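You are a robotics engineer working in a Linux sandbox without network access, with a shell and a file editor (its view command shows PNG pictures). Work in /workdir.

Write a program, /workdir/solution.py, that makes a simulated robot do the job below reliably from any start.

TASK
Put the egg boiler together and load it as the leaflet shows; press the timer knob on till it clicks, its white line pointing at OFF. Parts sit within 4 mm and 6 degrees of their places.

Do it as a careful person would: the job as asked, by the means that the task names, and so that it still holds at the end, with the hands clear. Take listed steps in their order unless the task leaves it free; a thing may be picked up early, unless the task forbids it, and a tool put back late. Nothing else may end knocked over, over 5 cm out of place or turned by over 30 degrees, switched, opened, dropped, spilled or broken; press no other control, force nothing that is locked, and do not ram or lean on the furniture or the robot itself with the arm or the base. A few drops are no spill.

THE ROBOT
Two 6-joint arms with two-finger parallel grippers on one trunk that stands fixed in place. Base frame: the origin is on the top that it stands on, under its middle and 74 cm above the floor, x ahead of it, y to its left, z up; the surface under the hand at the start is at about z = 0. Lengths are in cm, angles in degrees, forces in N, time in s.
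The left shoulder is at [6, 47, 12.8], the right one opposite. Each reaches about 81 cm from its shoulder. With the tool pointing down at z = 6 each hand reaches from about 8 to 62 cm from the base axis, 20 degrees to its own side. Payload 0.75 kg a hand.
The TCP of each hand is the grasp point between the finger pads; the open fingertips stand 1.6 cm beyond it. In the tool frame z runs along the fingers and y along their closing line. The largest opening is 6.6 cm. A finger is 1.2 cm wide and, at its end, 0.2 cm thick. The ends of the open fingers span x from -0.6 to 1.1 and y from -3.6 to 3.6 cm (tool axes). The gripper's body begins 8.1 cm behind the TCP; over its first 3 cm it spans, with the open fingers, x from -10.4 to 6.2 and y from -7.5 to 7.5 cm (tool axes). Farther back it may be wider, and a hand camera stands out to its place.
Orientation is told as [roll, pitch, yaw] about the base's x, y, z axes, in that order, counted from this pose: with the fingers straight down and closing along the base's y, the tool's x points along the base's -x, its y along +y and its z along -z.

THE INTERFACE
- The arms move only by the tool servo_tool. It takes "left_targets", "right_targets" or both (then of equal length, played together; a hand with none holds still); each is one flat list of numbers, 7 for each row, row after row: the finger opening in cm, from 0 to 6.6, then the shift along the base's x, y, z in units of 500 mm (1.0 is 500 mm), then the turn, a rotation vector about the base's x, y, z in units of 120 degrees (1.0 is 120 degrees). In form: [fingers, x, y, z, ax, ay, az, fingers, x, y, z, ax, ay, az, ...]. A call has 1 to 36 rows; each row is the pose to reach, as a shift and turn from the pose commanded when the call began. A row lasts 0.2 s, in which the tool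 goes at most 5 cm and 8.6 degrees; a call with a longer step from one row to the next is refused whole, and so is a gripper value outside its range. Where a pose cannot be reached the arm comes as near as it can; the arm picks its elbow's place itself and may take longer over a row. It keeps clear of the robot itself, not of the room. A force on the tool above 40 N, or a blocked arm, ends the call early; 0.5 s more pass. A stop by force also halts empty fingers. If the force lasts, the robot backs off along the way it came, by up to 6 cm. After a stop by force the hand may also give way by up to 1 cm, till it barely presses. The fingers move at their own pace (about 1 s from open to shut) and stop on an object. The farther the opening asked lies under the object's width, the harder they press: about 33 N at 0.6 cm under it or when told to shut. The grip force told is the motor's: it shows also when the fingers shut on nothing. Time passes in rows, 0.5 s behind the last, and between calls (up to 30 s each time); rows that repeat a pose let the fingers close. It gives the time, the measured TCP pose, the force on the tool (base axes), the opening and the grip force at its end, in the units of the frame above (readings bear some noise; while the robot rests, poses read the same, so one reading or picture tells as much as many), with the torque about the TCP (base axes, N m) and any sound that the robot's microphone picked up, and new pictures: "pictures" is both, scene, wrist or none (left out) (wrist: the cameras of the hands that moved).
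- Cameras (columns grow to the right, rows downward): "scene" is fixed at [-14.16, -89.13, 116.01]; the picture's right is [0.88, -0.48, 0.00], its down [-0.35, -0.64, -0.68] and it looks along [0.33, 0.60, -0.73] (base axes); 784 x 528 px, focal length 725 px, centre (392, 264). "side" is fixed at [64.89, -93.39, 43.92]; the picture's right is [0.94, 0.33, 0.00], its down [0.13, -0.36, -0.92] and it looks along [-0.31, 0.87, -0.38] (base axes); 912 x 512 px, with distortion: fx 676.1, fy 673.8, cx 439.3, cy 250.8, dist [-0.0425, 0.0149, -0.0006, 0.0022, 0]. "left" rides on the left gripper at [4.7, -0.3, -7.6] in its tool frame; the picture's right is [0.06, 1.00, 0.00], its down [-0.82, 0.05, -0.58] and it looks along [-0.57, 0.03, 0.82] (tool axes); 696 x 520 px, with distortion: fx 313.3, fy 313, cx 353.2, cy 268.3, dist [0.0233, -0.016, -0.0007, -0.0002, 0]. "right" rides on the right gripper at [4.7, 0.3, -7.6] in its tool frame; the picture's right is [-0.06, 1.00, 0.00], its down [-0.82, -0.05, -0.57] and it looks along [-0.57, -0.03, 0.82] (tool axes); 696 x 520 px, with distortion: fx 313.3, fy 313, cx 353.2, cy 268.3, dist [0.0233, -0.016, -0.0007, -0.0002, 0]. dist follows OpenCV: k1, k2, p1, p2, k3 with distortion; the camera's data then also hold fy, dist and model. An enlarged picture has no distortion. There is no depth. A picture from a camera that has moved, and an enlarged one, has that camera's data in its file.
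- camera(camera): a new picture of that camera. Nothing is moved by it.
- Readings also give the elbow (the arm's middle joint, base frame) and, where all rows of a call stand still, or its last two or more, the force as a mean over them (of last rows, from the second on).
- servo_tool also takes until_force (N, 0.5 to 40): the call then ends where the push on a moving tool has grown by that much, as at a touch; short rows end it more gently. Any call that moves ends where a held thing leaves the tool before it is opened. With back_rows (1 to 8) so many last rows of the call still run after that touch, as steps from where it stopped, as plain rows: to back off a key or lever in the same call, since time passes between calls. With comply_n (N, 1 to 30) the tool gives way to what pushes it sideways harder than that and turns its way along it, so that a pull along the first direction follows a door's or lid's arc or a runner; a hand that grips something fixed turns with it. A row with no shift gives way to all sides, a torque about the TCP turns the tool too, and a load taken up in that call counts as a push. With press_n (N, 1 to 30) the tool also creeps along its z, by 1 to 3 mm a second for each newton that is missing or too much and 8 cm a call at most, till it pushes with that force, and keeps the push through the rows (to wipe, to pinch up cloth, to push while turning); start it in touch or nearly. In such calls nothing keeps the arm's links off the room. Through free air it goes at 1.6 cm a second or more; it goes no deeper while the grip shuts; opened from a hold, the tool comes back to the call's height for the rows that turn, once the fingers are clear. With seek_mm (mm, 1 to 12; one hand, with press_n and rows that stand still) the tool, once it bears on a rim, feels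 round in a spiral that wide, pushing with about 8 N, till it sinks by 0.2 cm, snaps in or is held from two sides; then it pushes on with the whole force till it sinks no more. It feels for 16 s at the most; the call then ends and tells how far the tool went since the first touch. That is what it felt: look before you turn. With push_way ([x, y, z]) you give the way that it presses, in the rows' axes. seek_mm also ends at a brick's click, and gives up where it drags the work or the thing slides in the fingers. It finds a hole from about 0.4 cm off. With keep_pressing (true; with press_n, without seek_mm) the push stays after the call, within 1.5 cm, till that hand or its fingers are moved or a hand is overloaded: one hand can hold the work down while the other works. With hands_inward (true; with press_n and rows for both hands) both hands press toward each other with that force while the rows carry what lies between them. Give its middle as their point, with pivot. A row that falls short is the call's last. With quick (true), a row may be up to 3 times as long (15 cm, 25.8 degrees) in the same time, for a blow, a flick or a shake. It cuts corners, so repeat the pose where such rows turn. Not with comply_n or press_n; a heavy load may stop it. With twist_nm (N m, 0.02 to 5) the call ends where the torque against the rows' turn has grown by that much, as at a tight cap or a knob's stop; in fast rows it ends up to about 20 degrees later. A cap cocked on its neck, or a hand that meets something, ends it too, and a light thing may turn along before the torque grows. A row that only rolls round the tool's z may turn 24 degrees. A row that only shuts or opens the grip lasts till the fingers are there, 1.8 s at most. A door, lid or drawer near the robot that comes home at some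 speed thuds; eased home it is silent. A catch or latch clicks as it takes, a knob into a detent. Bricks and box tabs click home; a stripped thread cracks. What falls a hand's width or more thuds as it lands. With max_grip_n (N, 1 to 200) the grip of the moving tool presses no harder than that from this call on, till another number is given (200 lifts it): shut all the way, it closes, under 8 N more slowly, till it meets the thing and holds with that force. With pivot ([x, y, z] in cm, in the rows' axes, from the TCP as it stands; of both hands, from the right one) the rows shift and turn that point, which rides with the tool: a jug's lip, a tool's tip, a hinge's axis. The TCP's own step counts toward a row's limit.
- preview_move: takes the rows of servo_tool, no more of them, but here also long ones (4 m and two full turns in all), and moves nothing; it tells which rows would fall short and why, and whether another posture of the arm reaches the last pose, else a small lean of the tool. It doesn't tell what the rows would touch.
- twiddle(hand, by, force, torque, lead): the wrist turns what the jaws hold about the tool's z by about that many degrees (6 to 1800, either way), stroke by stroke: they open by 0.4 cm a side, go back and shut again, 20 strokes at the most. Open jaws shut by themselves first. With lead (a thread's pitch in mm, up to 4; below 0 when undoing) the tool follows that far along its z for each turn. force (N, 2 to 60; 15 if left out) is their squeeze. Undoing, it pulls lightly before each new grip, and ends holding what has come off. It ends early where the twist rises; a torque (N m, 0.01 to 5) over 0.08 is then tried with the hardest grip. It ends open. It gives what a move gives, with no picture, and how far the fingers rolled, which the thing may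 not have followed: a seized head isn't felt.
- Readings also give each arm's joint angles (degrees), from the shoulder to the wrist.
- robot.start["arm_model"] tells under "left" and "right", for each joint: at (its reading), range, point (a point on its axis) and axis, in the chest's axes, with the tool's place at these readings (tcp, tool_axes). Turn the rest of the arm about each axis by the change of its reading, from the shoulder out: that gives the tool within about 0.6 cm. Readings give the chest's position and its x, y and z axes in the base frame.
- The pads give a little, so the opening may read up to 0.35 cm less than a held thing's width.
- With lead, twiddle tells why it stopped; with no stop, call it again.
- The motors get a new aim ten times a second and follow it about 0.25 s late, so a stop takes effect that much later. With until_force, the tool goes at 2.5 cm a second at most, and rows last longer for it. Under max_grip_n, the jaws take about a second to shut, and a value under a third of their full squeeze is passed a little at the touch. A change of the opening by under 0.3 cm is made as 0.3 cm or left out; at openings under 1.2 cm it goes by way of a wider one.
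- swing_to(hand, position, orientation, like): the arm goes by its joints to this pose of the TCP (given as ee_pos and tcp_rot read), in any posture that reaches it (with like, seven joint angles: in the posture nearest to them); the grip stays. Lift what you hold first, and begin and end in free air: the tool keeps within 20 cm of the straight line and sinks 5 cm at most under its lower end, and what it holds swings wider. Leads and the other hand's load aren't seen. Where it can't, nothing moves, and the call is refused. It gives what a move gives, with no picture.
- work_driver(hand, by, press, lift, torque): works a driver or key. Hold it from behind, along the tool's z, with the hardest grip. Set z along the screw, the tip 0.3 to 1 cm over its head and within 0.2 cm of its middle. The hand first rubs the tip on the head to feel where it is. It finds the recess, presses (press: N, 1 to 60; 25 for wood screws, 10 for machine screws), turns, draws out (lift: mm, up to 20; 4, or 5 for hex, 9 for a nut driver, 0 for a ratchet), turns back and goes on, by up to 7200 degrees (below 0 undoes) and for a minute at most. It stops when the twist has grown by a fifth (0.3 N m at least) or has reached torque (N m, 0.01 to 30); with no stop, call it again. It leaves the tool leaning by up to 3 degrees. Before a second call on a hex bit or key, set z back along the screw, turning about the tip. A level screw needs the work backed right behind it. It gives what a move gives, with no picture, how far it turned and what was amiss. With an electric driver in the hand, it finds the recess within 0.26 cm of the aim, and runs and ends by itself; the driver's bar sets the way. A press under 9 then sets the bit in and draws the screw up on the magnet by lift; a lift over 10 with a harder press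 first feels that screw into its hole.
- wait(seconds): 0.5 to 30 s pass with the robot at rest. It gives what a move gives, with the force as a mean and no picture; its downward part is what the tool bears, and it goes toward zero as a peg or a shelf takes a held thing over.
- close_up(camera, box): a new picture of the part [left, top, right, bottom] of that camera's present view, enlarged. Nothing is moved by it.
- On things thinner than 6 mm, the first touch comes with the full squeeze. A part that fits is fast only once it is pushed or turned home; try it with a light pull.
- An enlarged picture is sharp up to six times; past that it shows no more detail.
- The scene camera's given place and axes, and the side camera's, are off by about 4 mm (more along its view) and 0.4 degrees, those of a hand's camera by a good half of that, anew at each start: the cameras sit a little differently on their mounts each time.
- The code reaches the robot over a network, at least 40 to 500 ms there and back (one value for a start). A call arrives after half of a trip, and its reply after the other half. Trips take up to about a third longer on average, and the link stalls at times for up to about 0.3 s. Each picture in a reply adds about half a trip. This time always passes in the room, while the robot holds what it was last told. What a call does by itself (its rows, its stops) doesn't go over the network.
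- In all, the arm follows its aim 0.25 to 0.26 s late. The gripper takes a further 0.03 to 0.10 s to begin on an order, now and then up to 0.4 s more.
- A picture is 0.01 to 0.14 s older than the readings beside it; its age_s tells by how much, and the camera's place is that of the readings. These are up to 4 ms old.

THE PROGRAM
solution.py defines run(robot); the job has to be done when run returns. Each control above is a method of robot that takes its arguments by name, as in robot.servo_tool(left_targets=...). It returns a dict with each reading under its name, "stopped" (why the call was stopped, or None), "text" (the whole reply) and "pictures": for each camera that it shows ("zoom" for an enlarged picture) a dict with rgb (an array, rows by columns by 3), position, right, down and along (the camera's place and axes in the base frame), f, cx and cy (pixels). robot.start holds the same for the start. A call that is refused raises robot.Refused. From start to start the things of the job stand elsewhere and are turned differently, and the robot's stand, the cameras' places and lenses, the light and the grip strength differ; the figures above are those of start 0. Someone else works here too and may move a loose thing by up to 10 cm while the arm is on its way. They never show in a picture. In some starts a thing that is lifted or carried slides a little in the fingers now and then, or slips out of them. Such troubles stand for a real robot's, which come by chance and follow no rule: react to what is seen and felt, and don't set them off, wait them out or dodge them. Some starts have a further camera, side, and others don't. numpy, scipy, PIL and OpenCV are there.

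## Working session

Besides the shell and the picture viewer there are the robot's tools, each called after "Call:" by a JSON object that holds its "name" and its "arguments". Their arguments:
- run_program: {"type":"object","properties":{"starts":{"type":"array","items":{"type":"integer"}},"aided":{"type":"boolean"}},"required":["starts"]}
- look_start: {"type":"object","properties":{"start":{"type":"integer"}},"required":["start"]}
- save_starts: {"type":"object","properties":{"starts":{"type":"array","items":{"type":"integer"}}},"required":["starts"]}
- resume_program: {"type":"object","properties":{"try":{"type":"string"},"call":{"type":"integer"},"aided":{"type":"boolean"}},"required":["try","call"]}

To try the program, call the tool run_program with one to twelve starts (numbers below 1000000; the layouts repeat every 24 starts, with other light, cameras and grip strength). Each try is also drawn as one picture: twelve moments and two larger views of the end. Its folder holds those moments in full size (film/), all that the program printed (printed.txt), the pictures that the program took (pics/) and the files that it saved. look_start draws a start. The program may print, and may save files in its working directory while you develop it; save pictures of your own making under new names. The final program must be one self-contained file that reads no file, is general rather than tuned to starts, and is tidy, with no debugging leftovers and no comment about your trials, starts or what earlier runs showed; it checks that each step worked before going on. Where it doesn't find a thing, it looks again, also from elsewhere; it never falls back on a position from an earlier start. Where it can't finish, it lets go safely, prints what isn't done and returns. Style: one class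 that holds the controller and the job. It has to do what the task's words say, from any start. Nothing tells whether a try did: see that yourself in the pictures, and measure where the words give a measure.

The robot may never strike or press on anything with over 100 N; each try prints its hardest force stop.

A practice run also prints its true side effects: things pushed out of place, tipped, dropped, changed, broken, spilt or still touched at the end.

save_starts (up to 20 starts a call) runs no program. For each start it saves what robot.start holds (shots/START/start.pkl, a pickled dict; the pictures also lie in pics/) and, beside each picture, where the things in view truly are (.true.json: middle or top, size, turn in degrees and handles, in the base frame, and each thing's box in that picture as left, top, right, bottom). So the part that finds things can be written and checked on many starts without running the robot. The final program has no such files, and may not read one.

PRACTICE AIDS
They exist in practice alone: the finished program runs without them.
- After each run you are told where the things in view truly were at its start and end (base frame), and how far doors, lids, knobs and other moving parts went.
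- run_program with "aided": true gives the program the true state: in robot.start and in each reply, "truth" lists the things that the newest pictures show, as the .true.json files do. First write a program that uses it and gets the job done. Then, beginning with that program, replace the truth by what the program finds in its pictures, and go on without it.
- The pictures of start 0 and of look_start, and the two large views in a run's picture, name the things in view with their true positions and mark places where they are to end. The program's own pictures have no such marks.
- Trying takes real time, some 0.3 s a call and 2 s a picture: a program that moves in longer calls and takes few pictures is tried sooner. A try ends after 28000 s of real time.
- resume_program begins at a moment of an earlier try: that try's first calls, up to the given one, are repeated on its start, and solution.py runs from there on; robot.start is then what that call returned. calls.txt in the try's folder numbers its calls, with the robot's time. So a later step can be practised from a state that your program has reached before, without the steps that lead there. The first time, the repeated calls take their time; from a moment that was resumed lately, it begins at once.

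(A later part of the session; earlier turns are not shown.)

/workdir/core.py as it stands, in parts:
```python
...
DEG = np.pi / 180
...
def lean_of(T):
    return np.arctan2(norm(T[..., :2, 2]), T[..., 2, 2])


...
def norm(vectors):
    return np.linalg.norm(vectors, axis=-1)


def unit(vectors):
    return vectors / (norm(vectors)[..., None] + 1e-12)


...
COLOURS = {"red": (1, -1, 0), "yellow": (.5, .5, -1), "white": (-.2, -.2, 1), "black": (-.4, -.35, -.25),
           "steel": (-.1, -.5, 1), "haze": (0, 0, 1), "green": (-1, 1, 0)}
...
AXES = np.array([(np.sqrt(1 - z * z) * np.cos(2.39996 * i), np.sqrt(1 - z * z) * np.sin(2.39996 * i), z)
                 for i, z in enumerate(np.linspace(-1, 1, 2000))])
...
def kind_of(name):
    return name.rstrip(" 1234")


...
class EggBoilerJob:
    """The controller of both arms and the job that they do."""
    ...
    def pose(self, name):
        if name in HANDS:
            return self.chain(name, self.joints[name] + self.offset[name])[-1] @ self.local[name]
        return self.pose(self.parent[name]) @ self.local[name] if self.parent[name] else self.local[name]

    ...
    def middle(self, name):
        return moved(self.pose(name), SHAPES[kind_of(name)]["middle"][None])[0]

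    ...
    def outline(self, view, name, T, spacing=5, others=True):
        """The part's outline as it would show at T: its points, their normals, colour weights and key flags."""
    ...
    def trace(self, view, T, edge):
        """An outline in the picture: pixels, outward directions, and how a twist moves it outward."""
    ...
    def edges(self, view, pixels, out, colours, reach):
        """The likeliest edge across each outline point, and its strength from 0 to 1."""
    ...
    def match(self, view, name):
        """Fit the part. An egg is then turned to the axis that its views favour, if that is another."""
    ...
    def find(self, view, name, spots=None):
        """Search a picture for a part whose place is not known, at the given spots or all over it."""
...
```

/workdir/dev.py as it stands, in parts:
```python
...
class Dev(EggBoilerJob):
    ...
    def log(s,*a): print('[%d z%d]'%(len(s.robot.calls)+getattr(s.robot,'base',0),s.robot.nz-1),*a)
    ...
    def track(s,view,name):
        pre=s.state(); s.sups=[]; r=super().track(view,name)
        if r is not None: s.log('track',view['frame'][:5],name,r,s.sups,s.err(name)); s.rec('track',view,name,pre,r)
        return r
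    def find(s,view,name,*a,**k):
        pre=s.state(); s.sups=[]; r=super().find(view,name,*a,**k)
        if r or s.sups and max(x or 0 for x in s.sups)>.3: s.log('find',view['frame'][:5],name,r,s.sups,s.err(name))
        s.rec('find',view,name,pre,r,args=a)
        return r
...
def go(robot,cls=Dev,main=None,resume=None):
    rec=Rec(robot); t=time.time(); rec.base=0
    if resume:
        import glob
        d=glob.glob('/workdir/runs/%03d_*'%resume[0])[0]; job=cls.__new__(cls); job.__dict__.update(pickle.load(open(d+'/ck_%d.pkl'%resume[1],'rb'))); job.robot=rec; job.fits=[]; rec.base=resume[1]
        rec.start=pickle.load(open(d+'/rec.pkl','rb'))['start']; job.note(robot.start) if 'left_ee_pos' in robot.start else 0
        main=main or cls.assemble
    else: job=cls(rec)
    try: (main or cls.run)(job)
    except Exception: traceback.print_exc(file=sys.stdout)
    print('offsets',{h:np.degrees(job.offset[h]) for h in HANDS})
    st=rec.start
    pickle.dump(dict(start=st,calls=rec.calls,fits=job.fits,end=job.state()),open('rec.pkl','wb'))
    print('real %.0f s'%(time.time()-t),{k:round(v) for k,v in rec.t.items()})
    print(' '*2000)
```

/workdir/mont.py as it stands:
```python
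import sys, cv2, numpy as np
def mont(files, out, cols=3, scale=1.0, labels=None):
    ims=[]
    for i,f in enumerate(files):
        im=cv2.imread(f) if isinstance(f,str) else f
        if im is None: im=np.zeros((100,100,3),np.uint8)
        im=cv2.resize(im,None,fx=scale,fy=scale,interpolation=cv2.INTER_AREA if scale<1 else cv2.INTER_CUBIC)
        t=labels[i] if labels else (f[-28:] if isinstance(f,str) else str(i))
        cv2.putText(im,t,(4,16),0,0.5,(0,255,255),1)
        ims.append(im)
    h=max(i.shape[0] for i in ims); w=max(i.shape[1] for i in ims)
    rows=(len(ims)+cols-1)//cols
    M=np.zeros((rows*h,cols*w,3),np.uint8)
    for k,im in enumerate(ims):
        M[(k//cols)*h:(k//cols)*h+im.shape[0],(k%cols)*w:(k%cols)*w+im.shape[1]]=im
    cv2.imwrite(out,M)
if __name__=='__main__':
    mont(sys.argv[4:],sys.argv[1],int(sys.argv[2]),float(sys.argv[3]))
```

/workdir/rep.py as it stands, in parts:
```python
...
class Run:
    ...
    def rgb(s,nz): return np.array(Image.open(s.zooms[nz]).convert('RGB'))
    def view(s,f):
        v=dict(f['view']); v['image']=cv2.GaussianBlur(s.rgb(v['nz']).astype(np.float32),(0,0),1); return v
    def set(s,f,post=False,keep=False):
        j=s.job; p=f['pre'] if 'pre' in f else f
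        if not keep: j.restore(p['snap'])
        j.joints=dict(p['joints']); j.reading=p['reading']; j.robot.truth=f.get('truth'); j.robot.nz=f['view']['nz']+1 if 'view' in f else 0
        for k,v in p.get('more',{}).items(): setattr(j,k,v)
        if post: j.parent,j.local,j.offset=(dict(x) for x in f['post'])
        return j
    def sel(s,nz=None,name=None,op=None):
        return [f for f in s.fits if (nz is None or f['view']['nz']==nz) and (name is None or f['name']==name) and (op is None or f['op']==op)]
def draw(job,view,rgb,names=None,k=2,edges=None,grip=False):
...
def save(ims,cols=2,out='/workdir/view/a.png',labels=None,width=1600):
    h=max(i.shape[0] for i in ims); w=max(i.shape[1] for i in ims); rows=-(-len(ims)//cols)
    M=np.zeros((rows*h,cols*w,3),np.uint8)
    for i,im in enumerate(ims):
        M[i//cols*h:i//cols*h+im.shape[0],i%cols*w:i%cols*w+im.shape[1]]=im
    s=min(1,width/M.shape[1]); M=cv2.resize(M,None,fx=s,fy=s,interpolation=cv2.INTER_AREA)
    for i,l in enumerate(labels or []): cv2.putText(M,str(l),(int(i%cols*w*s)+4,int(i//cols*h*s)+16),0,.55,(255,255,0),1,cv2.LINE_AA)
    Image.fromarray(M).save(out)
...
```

```bash
cd /workdir; cat > summ.py <<'E'
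# summ.py RUN : per kind supports, last error of each part
import sys,glob,re,collections
for d in sorted(glob.glob('runs/%03d_*'%int(sys.argv[1]))):
    L=open(d+'/printed.txt').read().split('\n'); print('==',d)
    last={}; sup=collections.defaultdict(list)
    for l in L:
        m=re.match(r'\[(\d+) z(\d+)\] (track|find) (\w+) +(.*?) (True|False) (\[.*?\])(.*)',l)
        if m:
            v=[x for x in eval(m[7]) if x is not None]
            sup[m[5]].append(('f' if m[3]=='find' else '')+('' if m[6]=='True' else '!')+'%d'%(100*(v[-1] if m[3]=='track' and m[6]=='True' else max(v)))+('@z'+m[2] if m[6]=='False' else ''))
            if m[6]=='True': last[m[5]]=m[8]
        elif 'MISSING' in l or 'Error' in l: print(l)
    for n in sorted(sup): print(' %-8s'%n,last.get(n,'').replace(' err ',''),'|',' '.join(sup[n]))
E
python3 summ.py 11
```

```text
== runs/011_start0
[45 z30] MISSING cup rack
 base     [ 0.46  0.13 -0.02] tilt 0.1/0 yaw -0.0 | f91 f88 93 85 89 87 77 85 84
 cup 1    [ 0.54  0.28 -0.21] tilt 0.4/0 | f88 f88 82 81 84 77 69
 cup 2    [0.39 0.28 0.01] tilt 0.4/0 | f!88@z6 f76 f89 88 93 82 73
 cup rack [1.66 0.05 0.39] tilt 0.2/0 yaw 1.1 | f!33@z2 f83 f!45@z25 f!84@z26 f!86@z28 f!74@z29
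 dish     [ 0.61 -0.14 -0.03] tilt 0.2/0 | f!32@z3 f!36@z21 f84 f82 85
 egg 1    [-0.01 -0.04  0.27] tilt 0.2/0 | f88 f85 84 78
 egg 2    [0.06 0.1  0.23] tilt 0.4/0 | f86 f84 86 86
 egg 3    [ 0.59 -0.12  0.2 ] tilt 101.6/101 | f!50@z5 f91 f88
 egg 4    [ 0.18 -0.05  0.24] tilt 89.3/90 | f!50@z5 f89 f88 78
 egg rack [0.34 0.24 0.05] tilt 0.5/0 yaw 0.2 | f94 f90 91 89 90 90 !40@z24 91
 knob     [ 0.5  -0.03 -0.08] tilt 0.2/0 yaw 3.7 | f!33@z3 f!34@z10 f!31@z17 f83 f92 78 80 72
 lid      [ 0.61 -0.12  0.09] tilt 0.9/0 | f65 f!56@z7 f!32@z13 f72 f72 40 57 50 56 70
 ring     [ 0.23  0.1  -0.12] tilt 4.7/4 | f!50@z5 f55 f52 59 55 !30@z24 !22@z28 !34@z30
== runs/011_start1
[43 z28] MISSING cup rack
 base     [ 0.33  0.38 -0.01] tilt 0.1/0 yaw -0.1 | f90 f88 92 86 88 87 84 79 88
 cup 1    [ 0.4   0.6  -0.24] tilt 0.5/0 | f90 f92 74 74 91 83 86 81
 cup 2    [ 0.27  0.62 -0.23] tilt 0.2/0 | f90 f93 68 76 93 84 81
 cup rack [0.86 0.26 0.58] tilt 0.1/0 yaw 0.6 | f85 f!53@z23 f!84@z24 f!84@z26 f!84@z27 f!90@z28
 dish     [0.46 0.09 0.24] tilt 0.3/0 | f!85@z23 f83 f83 81
 egg 1    [-0.13  0.49  0.31] tilt 0.2/0 | f87 f83 83 79
 egg 2    [0.03 0.81 0.1 ] tilt 0.5/0 | f87 f86
 egg 3    [0.37 0.39 0.19] tilt 0.3/0 | f81 f79 84
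 egg 4    [0.36 0.41 0.18] tilt 1.2/0 | f!38@z7 f89 f89
 egg rack [ 0.19  0.44 -0.01] tilt 0.4/0 yaw 0.0 | f95 f92 92 91 89 90 93 94
 knob     [ 0.68  0.54 -0.14] tilt 0.0/0 yaw 2.7 | f73 f84 81 80 86
 lid      [0.64 0.23 0.18] tilt 1.0/0 | f37 f!79@z17 f!31@z18 f75 f70 32 59 56 65 73
 ring     [ 0.08  1.1  -0.13] tilt 4.3/4 | f!49@z7 f54 f49 64 50 31 !28@z26 !34@z28
== runs/011_start17
 base     [-0.1  -0.45 -0.02] tilt 0.2/0 yaw -1.1 | f!62@z2 f!90@z19 f90 f85 89 94 81 75
 cup 1    [ 0.19 -0.47  0.1 ] tilt 0.3/0 | f88 f90 76 64 77 93 89
 cup 2    [ 0.34 -0.55  0.04] tilt 0.6/0 | f78 f90 76 83 90 88 92
 cup rack [-0.32 -0.58  0.18] tilt 0.4/0 yaw -2.8 | f!34@z2 f!48@z18 f86 f56 68 77 75 88
 dish     [-0.43 -0.6   0.3 ] tilt 0.6/0 | f!86@z3 f!76@z19 f87 f80 85 86
 egg 1    [ 0.14 -0.15  0.15] tilt 0.4/0 | f88 f87 85 !56@z16
 egg 2    [ 0.07 -0.33  0.25] tilt 0.5/0 | f87 f84 84 69
 egg 3    [ 0.16 -0.29  0.18] tilt 0.3/0 | f82 f80 84 85
 egg 4    [ 0.74  0.01 -0.05] tilt 87.8/87 | f!39@z6 f86 f82
 egg rack [ 0.22 -0.31  0.07] tilt 0.2/0 yaw -0.7 | f94 f88 88 86 87 92 93
 knob     [-0.26 -0.8   0.16] tilt 0.3/0 yaw 1.5 | f76 f92 !0@z15 81 94 82 94 90
 lid      [-0.4  -0.73  0.37] tilt 1.3/0 | f!79@z8 f!31@z19 f82 f79 !28@z24 57 65 63 85
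 ring     [ 0.61 -0.44  0.  ] tilt 5.1/5 | f!52@z6 f56 f49 68 60 60 53 41
== runs/011_start19
 base     [ 0.45 -0.8  -0.01] tilt 0.1/0 yaw 15.9 | f88 f81 !0@z13 !31@z17 !38@z18 88 90 47 !47@z28
 cup 1    [ 0.47  0.02 -0.22] tilt 0.4/0 | f82 f92 79 85 90 76 85
 cup 2    [ 0.6  -0.08 -0.28] tilt 0.2/0 | f71 f89 78 77 66 84 79 75
 cup rack [ 0.09 -0.32  0.26] tilt 1.1/0 yaw -2.5 | f!35@z17 f!88@z18 f86 f56 70 79 66 86
 dish     [-0.08 -0.19  0.19] tilt 0.3/0 | f!34@z15 f!42@z18 f!88@z22 f85 f81 85
 egg 1    [0.3  0.48 0.12] tilt 0.2/0 | f85 f82 81 67
 egg 2    [0.57 0.43 0.21] tilt 0.2/0 | f85 f82 73 !55@z15
 egg 3    [0.57 0.4  0.18] tilt 79.3/76 | f!39@z5 f90 f89
 egg 4    [0.52 0.16 1.34] tilt 11.3/27 | f!39@z5 f89 f86
 egg rack [0.37 0.03 0.17] tilt 0.3/0 yaw 0.1 | f94 f88 88 82 91 93 94 95
 knob     [ 0.14 -0.35  0.06] tilt 0.6/0 yaw -1.3 | f!33@z3 f!35@z17 f91 f92 !0@z25 81 87
 lid      [ 0.14 -0.39 -0.03] tilt 0.6/0 | f!54@z7 f!53@z18 f!47@z24 f47 f57 43 64
 ring     [ 0.91  0.52 -0.09] tilt 0.4/0 | f!48@z5 f!49@z12 f56 f53 43 30 !35@z20 !28@z25 44
== runs/011_start23
[42 z27] MISSING base
[42 z27] MISSING ring
 base      | f!89@z2 f!39@z22 f!76@z24
 cup 1    [-0.    0.37 -0.62] tilt 0.2/0 | f87 f92 82 86 92 89 86
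 cup 2    [ 0.1   0.42 -0.6 ] tilt 0.3/0 | f76 f92 80 86 92 69 84 87
 cup rack [0.44 0.04 0.15] tilt 0.0/0 yaw 0.9 | f!32@z14 f!91@z16 f88 f!46@z20 f87 f67 83 64 89
 dish     [ 8.72 39.35  1.36] tilt 0.7/0 | f85 f78 87 83 75 66 74
 egg 1    [ 0.16 -0.04 -0.81] tilt 45.7/95 | f86 f83 !28@z14
 egg 2    [ 0.79 -1.19 -1.09] tilt 1.3/0 | f85 f84 !54@z26
 egg 3    [-0.09  0.14 -0.67] tilt 0.6/0 | f84 f83 85
 egg 4    [-0.01 -0.13 -0.64] tilt 1.0/0 | f!37@z7 f89 f89
 egg rack [-0.01  0.17 -0.39] tilt 0.3/0 yaw 0.6 | f94 f91 91 85 90 92 65 91
 knob     [ 0.32  0.33 -0.35] tilt 0.4/0 yaw -4.6 | f85 f90 73 88 83 89 80
 lid      [ 0.55  0.42 -0.11] tilt 4.8/5 | f!31@z12 f!70@z14 f73 f74 73 66 66 72 76
 ring     [ 0.04  0.75 -0.2 ] tilt 3.3/5 | f!45@z12 f!63@z14 f!45@z15 f41
== runs/011_start5
 base     [ 0.04 -0.61 -0.02] tilt 0.1/0 yaw 17.3 | f88 f85 90 !37@z18 !28@z19 86 88 56 !42@z29
 cup 1    [ 0.07  0.11 -0.04] tilt 0.2/0 | f88 f92 87 87 91 92 90
 cup 2    [ 0.16  0.01 -0.13] tilt 0.5/0 | f60 f90 70 87 92 90 85 88
 cup rack [-0.11 -0.22  0.42] tilt 0.3/0 yaw 1.2 | f!31@z2 f!34@z17 f!89@z19 f63 f!42@z22 f85 f60 87 82 90
 dish     [ 0.03 -0.19  0.25] tilt 0.3/0 | f82 f82 86
 egg 1    [0.5  1.1  0.16] tilt 0.1/0 | f88 f86 84 73
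 egg 2    [0.28 1.18 0.15] tilt 0.5/0 | f87 f85 85
 egg 3    [0.47 0.65 0.1 ] tilt 92.2/93 | f!43@z6 f88 f81
 egg 4    [0.66 0.56 0.21] tilt 0.5/0 | f!43@z6 f82 f76 61
 egg rack [-0.01  0.26  0.24] tilt 0.2/0 yaw -0.1 | f93 f88 88 77 89 87 94 88
 knob     [-0.24 -0.22  0.04] tilt 0.1/0 yaw 1.9 | f77 f88 86 77 92 77
 lid      [-0.13 -0.25  0.36] tilt 3.5/4 | f!67@z17 f!84@z19 f!81@z22 f73 f75 76 82
 ring     [ 0.3   0.23 -0.07] tilt 5.0/4 | f!54@z6 f57 f59 62 59 36 39 35
```

```bash
cd /workdir; grep -n "base" runs/011_start5/printed.txt | head -5; grep -n "base" runs/011_start19/printed.txt | head -4;  grep -n "base\|egg 1" runs/011_start23/printed.txt | head; grep -n "cup rack" runs/011_start0/printed.txt runs/011_start19/printed.txt| cut -c1-150 | head -12; grep "egg 4" runs/011_start19/printed.txt
cat > ov.py <<'E'
# ov.py cols run:start:nz[:name] ... overlays after the (last or named) fit; failed finds are replayed to show their best guess
from rep import *
ims=[];L=[];RS={}
for a in sys.argv[2:]:
    p=a.split(':'); d='runs/%03d_start%s'%(int(p[0]),p[1]); R=RS.setdefault(d,None) or Run(d); RS[d]=R
    raw=p[2].endswith('r'); pre=p[2].endswith('p'); nz=int(p[2].rstrip('pr')); fs=R.sel(nz,p[3] if len(p)>3 else None)
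    if raw or not fs: ims.append(cv2.resize(R.rgb(nz),None,fx=2,fy=2,interpolation=cv2.INTER_CUBIC)); L.append(a); continue
    f=fs[0 if pre else -1]; j=R.set(f,post=not pre); v=R.view(f)
    if f['op']=='find' and not f['res'] and not pre:
        j=R.set(f); j.enough=lambda n:-1; j.shown=lambda v,n:1; EggBoilerJob.find(j,v,f['name'],*f['args']); del j.enough,j.shown
    ims.append(draw(j,v,R.rgb(nz),[p[3]] if len(p)>3 else None)); L.append('%s %s %s %s'%(a,f['view']['frame'][:5],f['res'],f['sups'][:4]))
save(ims,int(sys.argv[1]),labels=L,width=1800)
E
python3 ov.py 3 11:5:4:base 11:19:4:base 11:23:2:base 11:23:24:base "11:0:25:cup rack" "11:19:20:cup rack"
```

```text
8:[6 z2] find left  base True [0.88, 0.12, 0.14, 0.08] err [ 2.15  1.54 -0.  ] tilt 0.0/0 yaw 1.5
9:[7 z3] find left  base True [0.85, 0.84] err [ 2.44  0.94 -0.  ] tilt 0.0/0 yaw 21.0
35:[21 z15] track left  base True [0.9] err [1.86 0.52 0.  ] tilt 0.1/0 yaw 18.7
45:[25 z18] track left  base False [0.37, 0.36] err [ 1.13 -0.1  -0.01] tilt 0.1/0 yaw 20.3
51:[27 z19] track left  base False [0.29, 0.28] err [ 0.83 -0.22 -0.01] tilt 0.1/0 yaw 21.5
7:[6 z2] find left  base True [0.88, 0.15, 0.33, 0.1] err [ 0.26 -0.57 -0.  ] tilt 0.0/0 yaw 9.0
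8:[7 z3] find left  base True [0.73, 0.81] err [ 0.57 -0.53 -0.  ] tilt 0.0/0 yaw 16.4
33:[19 z13] track left  base False [0, 0] err [ 0.85 -0.47 -0.  ] tilt 0.0/0 yaw 18.0
43:[24 z17] track left  base False [0.25, 0.31] err [ 0.95 -0.44 -0.  ] tilt 0.0/0 yaw 17.8
7:[6 z2] find left  base False [0.89, 0.15, 0.1, 0.08] 
12:[8 z4] find left  egg 1 True [0.84, 0.84, 0.86, 0.73, 0.86, 0.85, 0.85, 0.31, 0.32] err [ 0.1  -0.07 -0.95] tilt 94.2/95
13:[9 z5] find left  egg 1 True [0.83, 0.83, 0.39] err [ 0.16 -0.04 -0.81] tilt 45.7/95
32:[20 z14] track left  egg 1 False [0.29, 0.17] err [-0.12  0.31 -0.37] tilt 46.1/95
68:[33 z22] find right base False [0.22, 0.12, 0.39, 0.17] 
79:[37 z24] find right base False [0.76, 0.15, 0.12, 0.14] 
91:[42 z27] MISSING base
runs/011_start0/printed.txt:7:[6 z2] find left  cup rack False [0.33, 0.28, 0.13, 0.19] 
runs/011_start0/printed.txt:73:[34 z24] find right cup rack True [0.83, 0.16, 0.25, 0.16] err [1.66 0.05 0.39] tilt 0.2/0 yaw 1.1
runs/011_start0/printed.txt:74:[35 z25] find right cup rack False [0.45, 0.38] 
runs/011_start0/printed.txt:77:[37 z26] find right cup rack False [0.84, 0.11, 0.11, 0.1] 
runs/011_start0/printed.txt:85:[40 z28] find right cup rack False [0.86, 0.13, 0.19, None] 
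runs/011_start0/printed.txt:90:[42 z29] find right cup rack False [0.19, 0.74, 0.22, 0.22] 
runs/011_start0/printed.txt:100:[45 z30] MISSING cup rack
runs/011_start19/printed.txt:47:[24 z17] find left  cup rack False [0.35, 0.22, 0.23, 0.25] 
runs/011_start19/printed.txt:55:[26 z18] find left  cup rack False [0.22, 0.24, 0.88, 0.21] 
runs/011_start19/printed.txt:66:[30 z20] find right cup rack True [0.86, 0.28, 0.21, 0.23] err [-0.08 -0.24  0.7 ] tilt 0.2/0 yaw -0.5
runs/011_start19/printed.txt:67:[31 z21] find right cup rack True [0.56, 0.55] err [-0.09 -0.27  0.49] tilt 0.2/0 yaw -2.5
runs/011_start19/printed.txt:72:[34 z23] track right cup rack True [0.7] err [-0.21 -0.35  0.55] tilt 0.3/0 yaw -2.3
[9 z5] find left  egg 4 False [0.24, 0.26, 0.38, 0.39, None, None, 0.29, 0.29] 
[16 z11] find left  egg 4 True [0.88, 0.88, 0.89, 0.28, 0.32, 0.21, 0.18, 0.22, 0.27] err [0.5  0.28 0.76] tilt 29.5/27
[17 z12] find left  egg 4 True [0.86, 0.86] err [0.52 0.16 1.34] tilt 11.3/27
```

View /workdir/view/a.png

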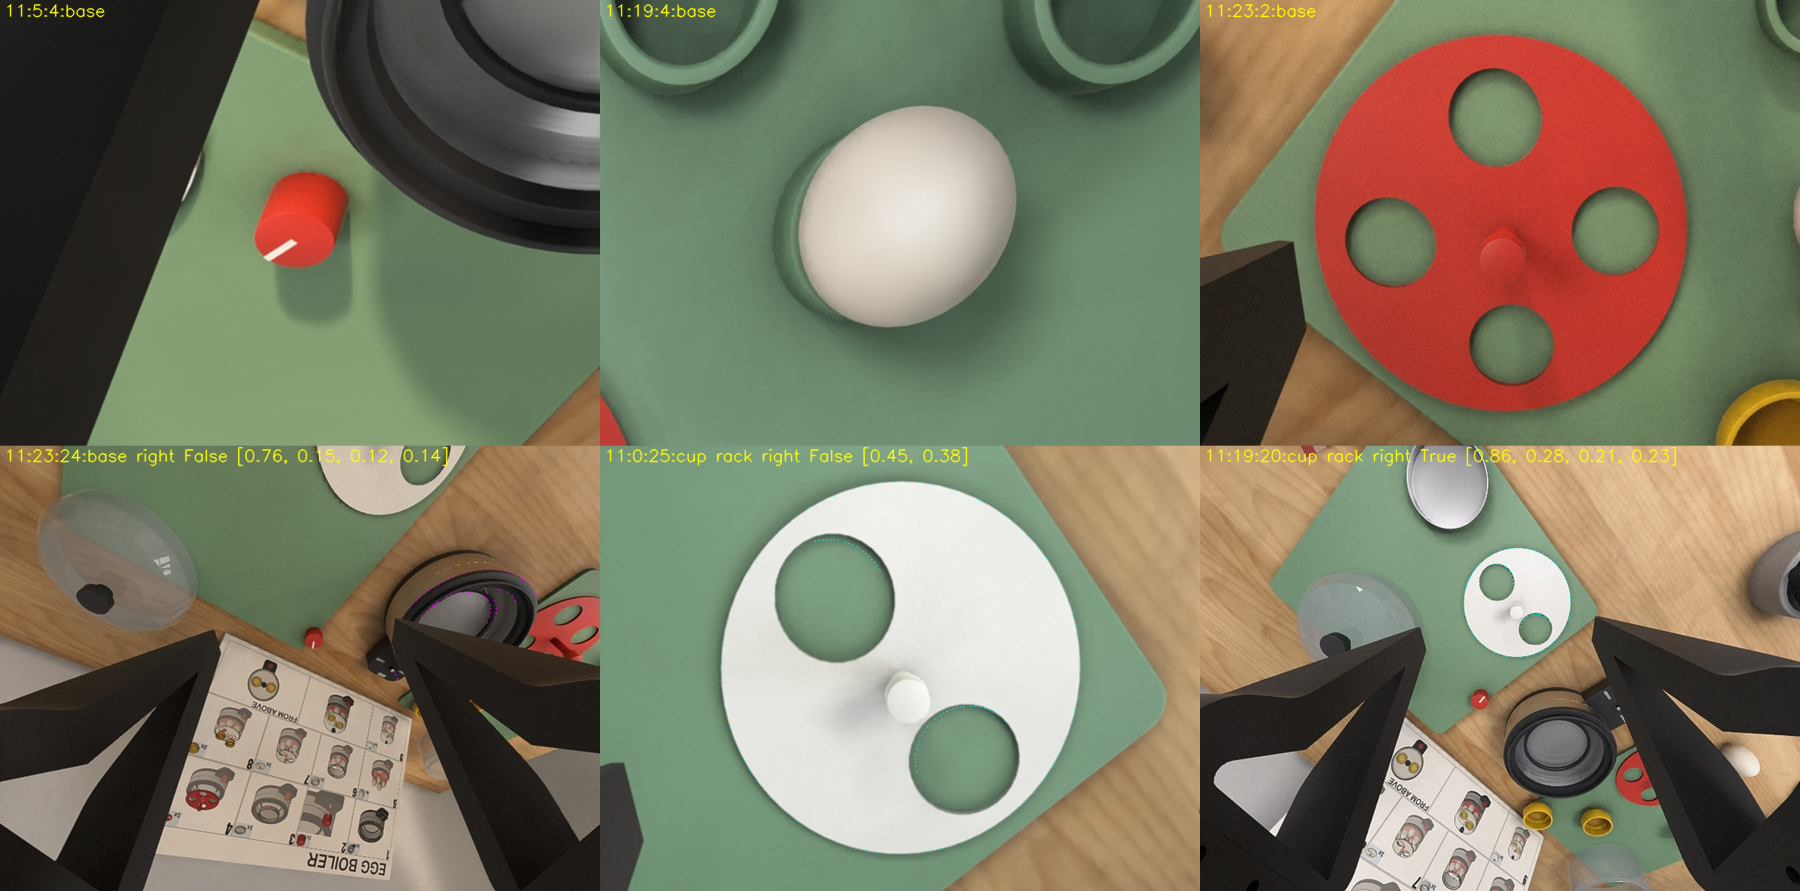

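```bash
cd /workdir; sed -i "s/s.log('track',view\['frame'\]\[:5\],name/s.log('track',view['frame'][:5]+str(view['nz']),name/; s/s.log('find',view\['frame'\]\[:5\],name/s.log('find',view['frame'][:5]+str(view['nz']),name/" dev.py
sed -i "s/(track|find) (\\\\w+) +(/(track|find) \\\\w+ ?(\\\\d*) +(/; s/'@z'+m\[2\]/'@z'+m[4]/" summ.py; grep -n "re.match" summ.py
python3 ov.py 3 11:5:3:base 11:19:3:base 11:23:1:base 11:23:5 11:19:12 11:5:19:base
```

```text
7:        m=re.match(r'\[(\d+) z(\d+)\] (track|find) \w+ ?(\d*) +(.*?) (True|False) (\[.*?\])(.*)',l)
```

View /workdir/view/a.png

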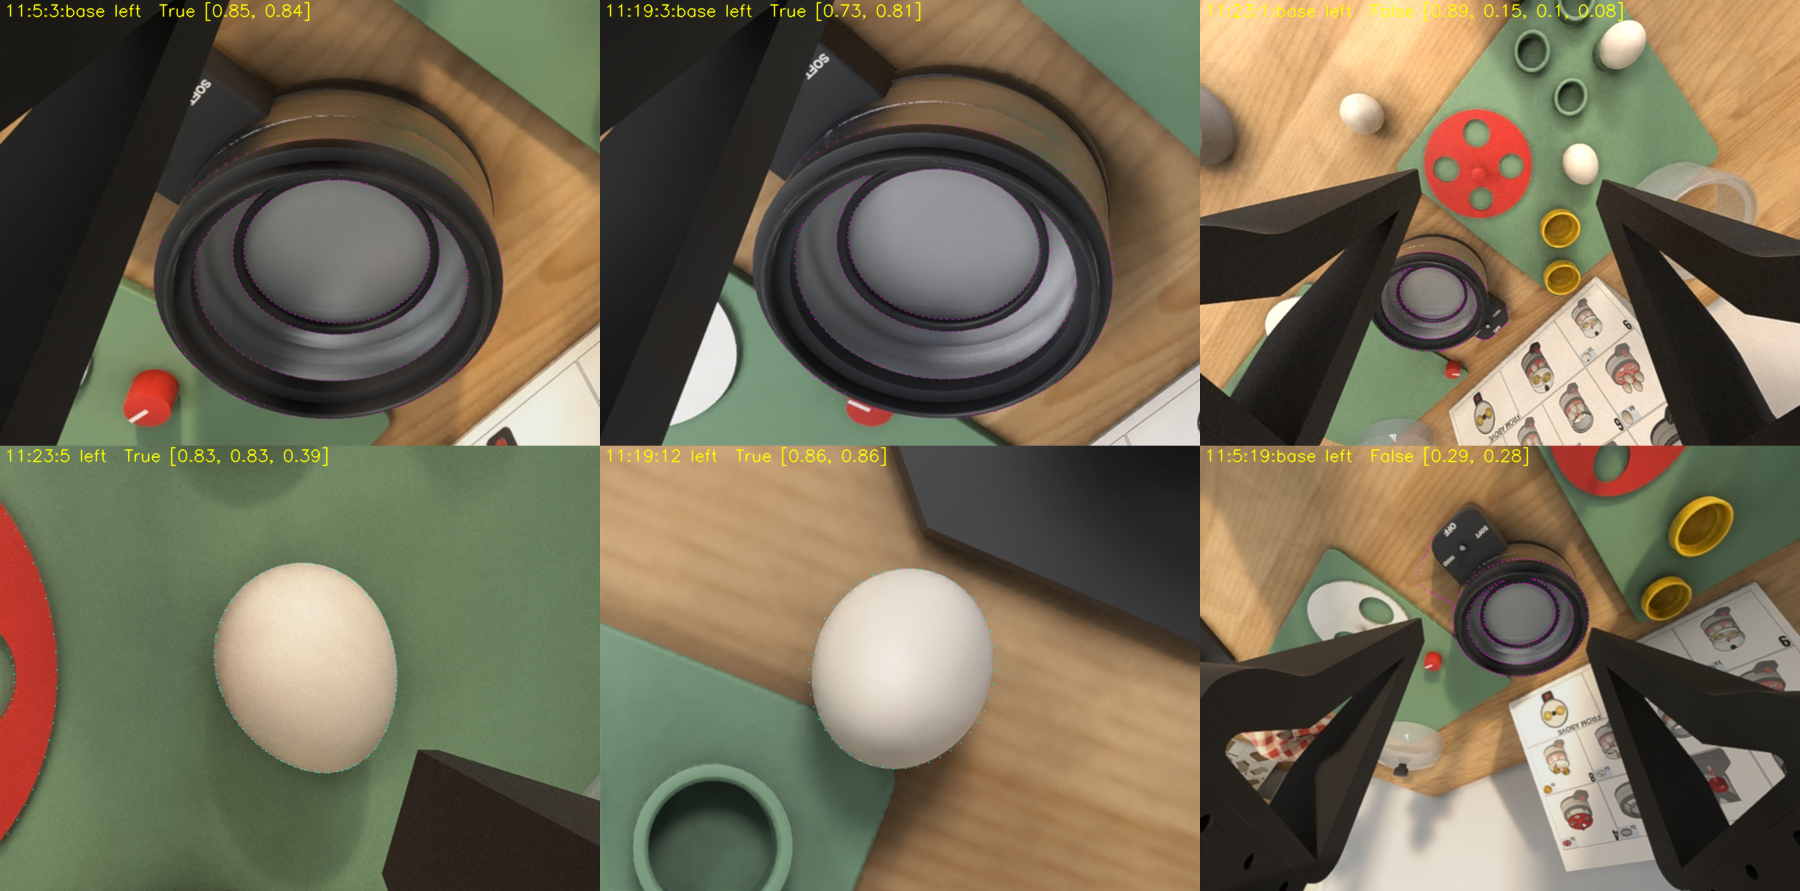

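```bash
cd /workdir; cat > a.py <<'E'
from rep import *
R=Run('runs/011_start19'); f=R.sel(12)[-1]; j=R.set(f,post=True); v=R.view(f); rgb=R.rgb(12)
im=draw(j,v,rgb,k=4)[400:1700,800:2100]
F=np.log(v['image']+12)@COLOURS['white']; F=np.clip((F-F.min())/(F.max()-F.min())*255,0,255).astype(np.uint8)
save([im,cv2.resize(np.dstack([F]*3),None,fx=4,fy=4)[400:1700,800:2100]],2,width=1400)
print([ (t['name'],t['centre'],t['size'],t['tilt']) for t in f['truth'] if 'egg' in t['name']])
E
python3 a.py
```

```text
[('egg boiler base', [35.3, 0.5, 3.9], [16.7, 21.7, 7.8], 0), ('red egg rack', [29.3, 19.5, 3.4], [14.4, 14.4, 5.2], 0), ('white egg', [19.7, 43.2, 2.7], [4.3, 4.3, 5.7], 27), ('white egg', [27.3, 49.3, 2.3], [4.3, 4.3, 5.7], 76), ('white egg', [17.3, 22.3, 2.9], [4.3, 4.3, 5.7], 0), ('white egg', [31.9, 33.6, 4.3], [4.3, 4.3, 5.7], 0)]
```

View /workdir/view/a.png

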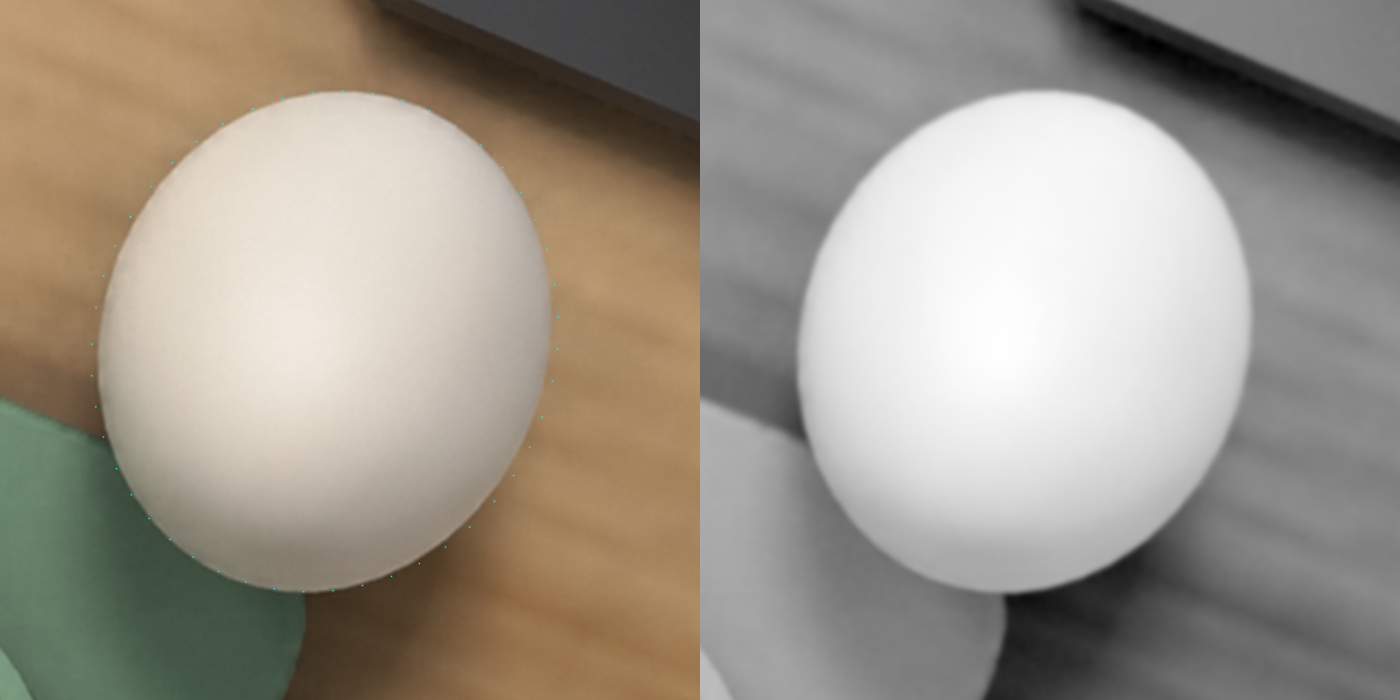

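```bash
cd /workdir; cat > a.py <<'E'
from rep import *
for d,nz in (('runs/011_start19',12),('runs/011_start23',5)):
    R=Run(d); f=R.sel(nz)[-1]; j=R.set(f); v=R.view(f); n=f['name']
    of=j.fit
    def fit(view,name,edge=None):
        T0=j.pose(name).copy(); r=of(view,name,edge); T=j.pose(name); V=j.votes[name]
        print(name,'from',T0[:3,2],T0[:3,3],'to',T[:3,2],T[:3,3],round(r,2),'best',AXES[V.argmin()],V.min().round(1),'near',V[AXES@T[:3,2]>np.cos(12*DEG)].min().round(1)); return r
    j.fit=fit
    EggBoilerJob.find(j,v,n,*f['args'])
    print('view dir',unit(j.middle(n)-j.pose(v['frame'])[:3,3]))
E
python3 a.py
```

```text
egg 4 from [0. 0. 1.] [20.2  43.48  3.  ] to [-0.06 -0.18  0.98] [20.24 43.36  3.99] 0.86 best [ 0.45 -0.15  0.88] 4.3 near 5.0
egg 4 from [0. 0. 1.] [20.2  43.48  4.2 ] to [-0.07 -0.18  0.98] [20.22 43.36  4.03] 0.86 best [ 0.45 -0.15  0.88] 3.8 near 4.4
view dir [-0.08  0.15 -0.98]
egg 1 from [ 0.94 -0.34  0.  ] [38.9  28.93  2.3 ] to [ 0.97 -0.22 -0.07] [39.02 28.98  1.93] 0.83 best [ 0.62 -0.32  0.71] 3.4 near 5.0
egg 1 from [ 0.62 -0.32  0.71] [39.02 28.98  1.93] to [ 0.64 -0.32  0.7 ] [38.96 28.96  2.09] 0.83 best [ 0.62 -0.32  0.71] 4.4 near 4.4
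egg 1 from [-0.94  0.34  0.  ] [38.9  28.93  2.3 ] to [-0.92  0.22  0.33] [38.8  28.99  2.36] 0.39 best [-0.93  0.21  0.31] 7.6 near 7.6
view dir [ 0.36  0.12 -0.93]
```

```bash
cd /workdir; cat > eggfit.py <<'E'
from rep import *
import glob
from numpy.polynomial import legendre as Lg
from scipy.optimize import least_squares
D=[]
for d in sorted(glob.glob('runs/011_*')):
    R=Run(d)
    for f in R.fits:
        if kind_of(f['name'])=='egg' and f['res'] and f['view']['f']>900:
            j=R.set(f,post=True); v=R.view(f); n=f['name']; T=j.pose(n)
            t=min([t for t in f['truth'] if t['name']=='white egg'],key=lambda t:norm(T[:3,3]-t['centre']))
            if abs(np.degrees(lean_of(T))-t['tilt'])>6: continue
            e=j.outline(v,n,T,4); px,out,_=j.trace(v,T,e); tg,st=j.edges(v,px,out,e[2],4)
            if (st>.6).mean()<.8: continue
            k=st>.6; rays=(tg-(v['cx']-.5,v['cy']-.5))/v['f']; C=j.pose(v['frame'])
            N=unit(np.c_[out,-(out*rays).sum(1)])@C[:3,:3].T
            D.append(dict(N=N[k],c=T[:3,3]-C[:3,3],a=T[:3,2],tilt=t['tilt'],px=norm(T[:3,3]-C[:3,3])/v['f']))
print(len(D),[d['tilt'] for d in D]); pickle.dump(D,open('eggs.pkl','wb'))
cs=np.linspace(-1,1,201); A=np.linspace(0,np.pi,200)
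def prof(p): 
    return np.c_[p[0]*np.sin(A)*(1+p[1]*np.cos(A)+p[2]*np.cos(2*A)+p[3]*np.cos(3*A)),-2.85*np.cos(A)]
def res(x,free):
    p=np.where(free,x[:4],[2.15,.116,0,0]); h=(np.c_[np.sqrt(1-cs**2),cs]@prof(p).T).max(1); o=[]
    for i,d in enumerate(D):
        az,tl=x[5+2*i:7+2*i]; a=np.array([np.sin(tl)*np.cos(az),np.sin(tl)*np.sin(az),np.cos(tl)])
        g=np.interp(d['N']@a,cs,h)+x[4]*d['px']; g=g-d['N']@np.linalg.lstsq(d['N'],g,rcond=None)[0]; o+=[g/.01/3,[(tl-d['tilt']*DEG)/(.5*DEG)]]
    return np.concatenate(o+[[x[4]/1]])
x0=np.r_[2.15,.116,0,0,0,np.ravel([(np.arctan2(d['a'][1],d['a'][0]),d['tilt']*DEG) for d in D])]
for free in ([0,0,0,0],[1,1,0,0],[1,1,1,0],[1,1,1,1]):
    r=least_squares(res,x0,args=(np.array(free),),loss='soft_l1',max_nfev=12); p=np.where(free,r.x[:4],[2.15,.116,0,0]); print(free,['%.4f'%v for v in p],'swell %.2f'%r.x[4],'rms %.4f'%(np.std(r.fun)*.03),'rmax %.3f'%prof(p)[:,0].max())
E
OMP_NUM_THREADS=1 python3 eggfit.py
```

```text
39 [0, 0, 0, 0, 101, 0, 0, 90, 0, 0, 0, 0, 0, 0, 0, 0, 0, 0, 0, 0, 0, 87, 0, 0, 0, 0, 0, 76, 0, 0, 0, 0, 0, 0, 0, 0, 93, 0, 0]
[0, 0, 0, 0] ['2.1500', '0.1160', '0.0000', '0.0000'] swell -0.36 rms 0.0036 rmax 2.164
[1, 1, 0, 0] ['2.1499', '0.1097', '0.0000', '0.0000'] swell -0.29 rms 0.0033 rmax 2.163
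[1, 1, 1, 0] ['2.1503', '0.1097', '0.0001', '0.0000'] swell -0.29 rms 0.0033 rmax 2.163
[1, 1, 1, 1] ['2.1502', '0.1097', '0.0001', '0.0000'] swell -0.30 rms 0.0034 rmax 2.163
```

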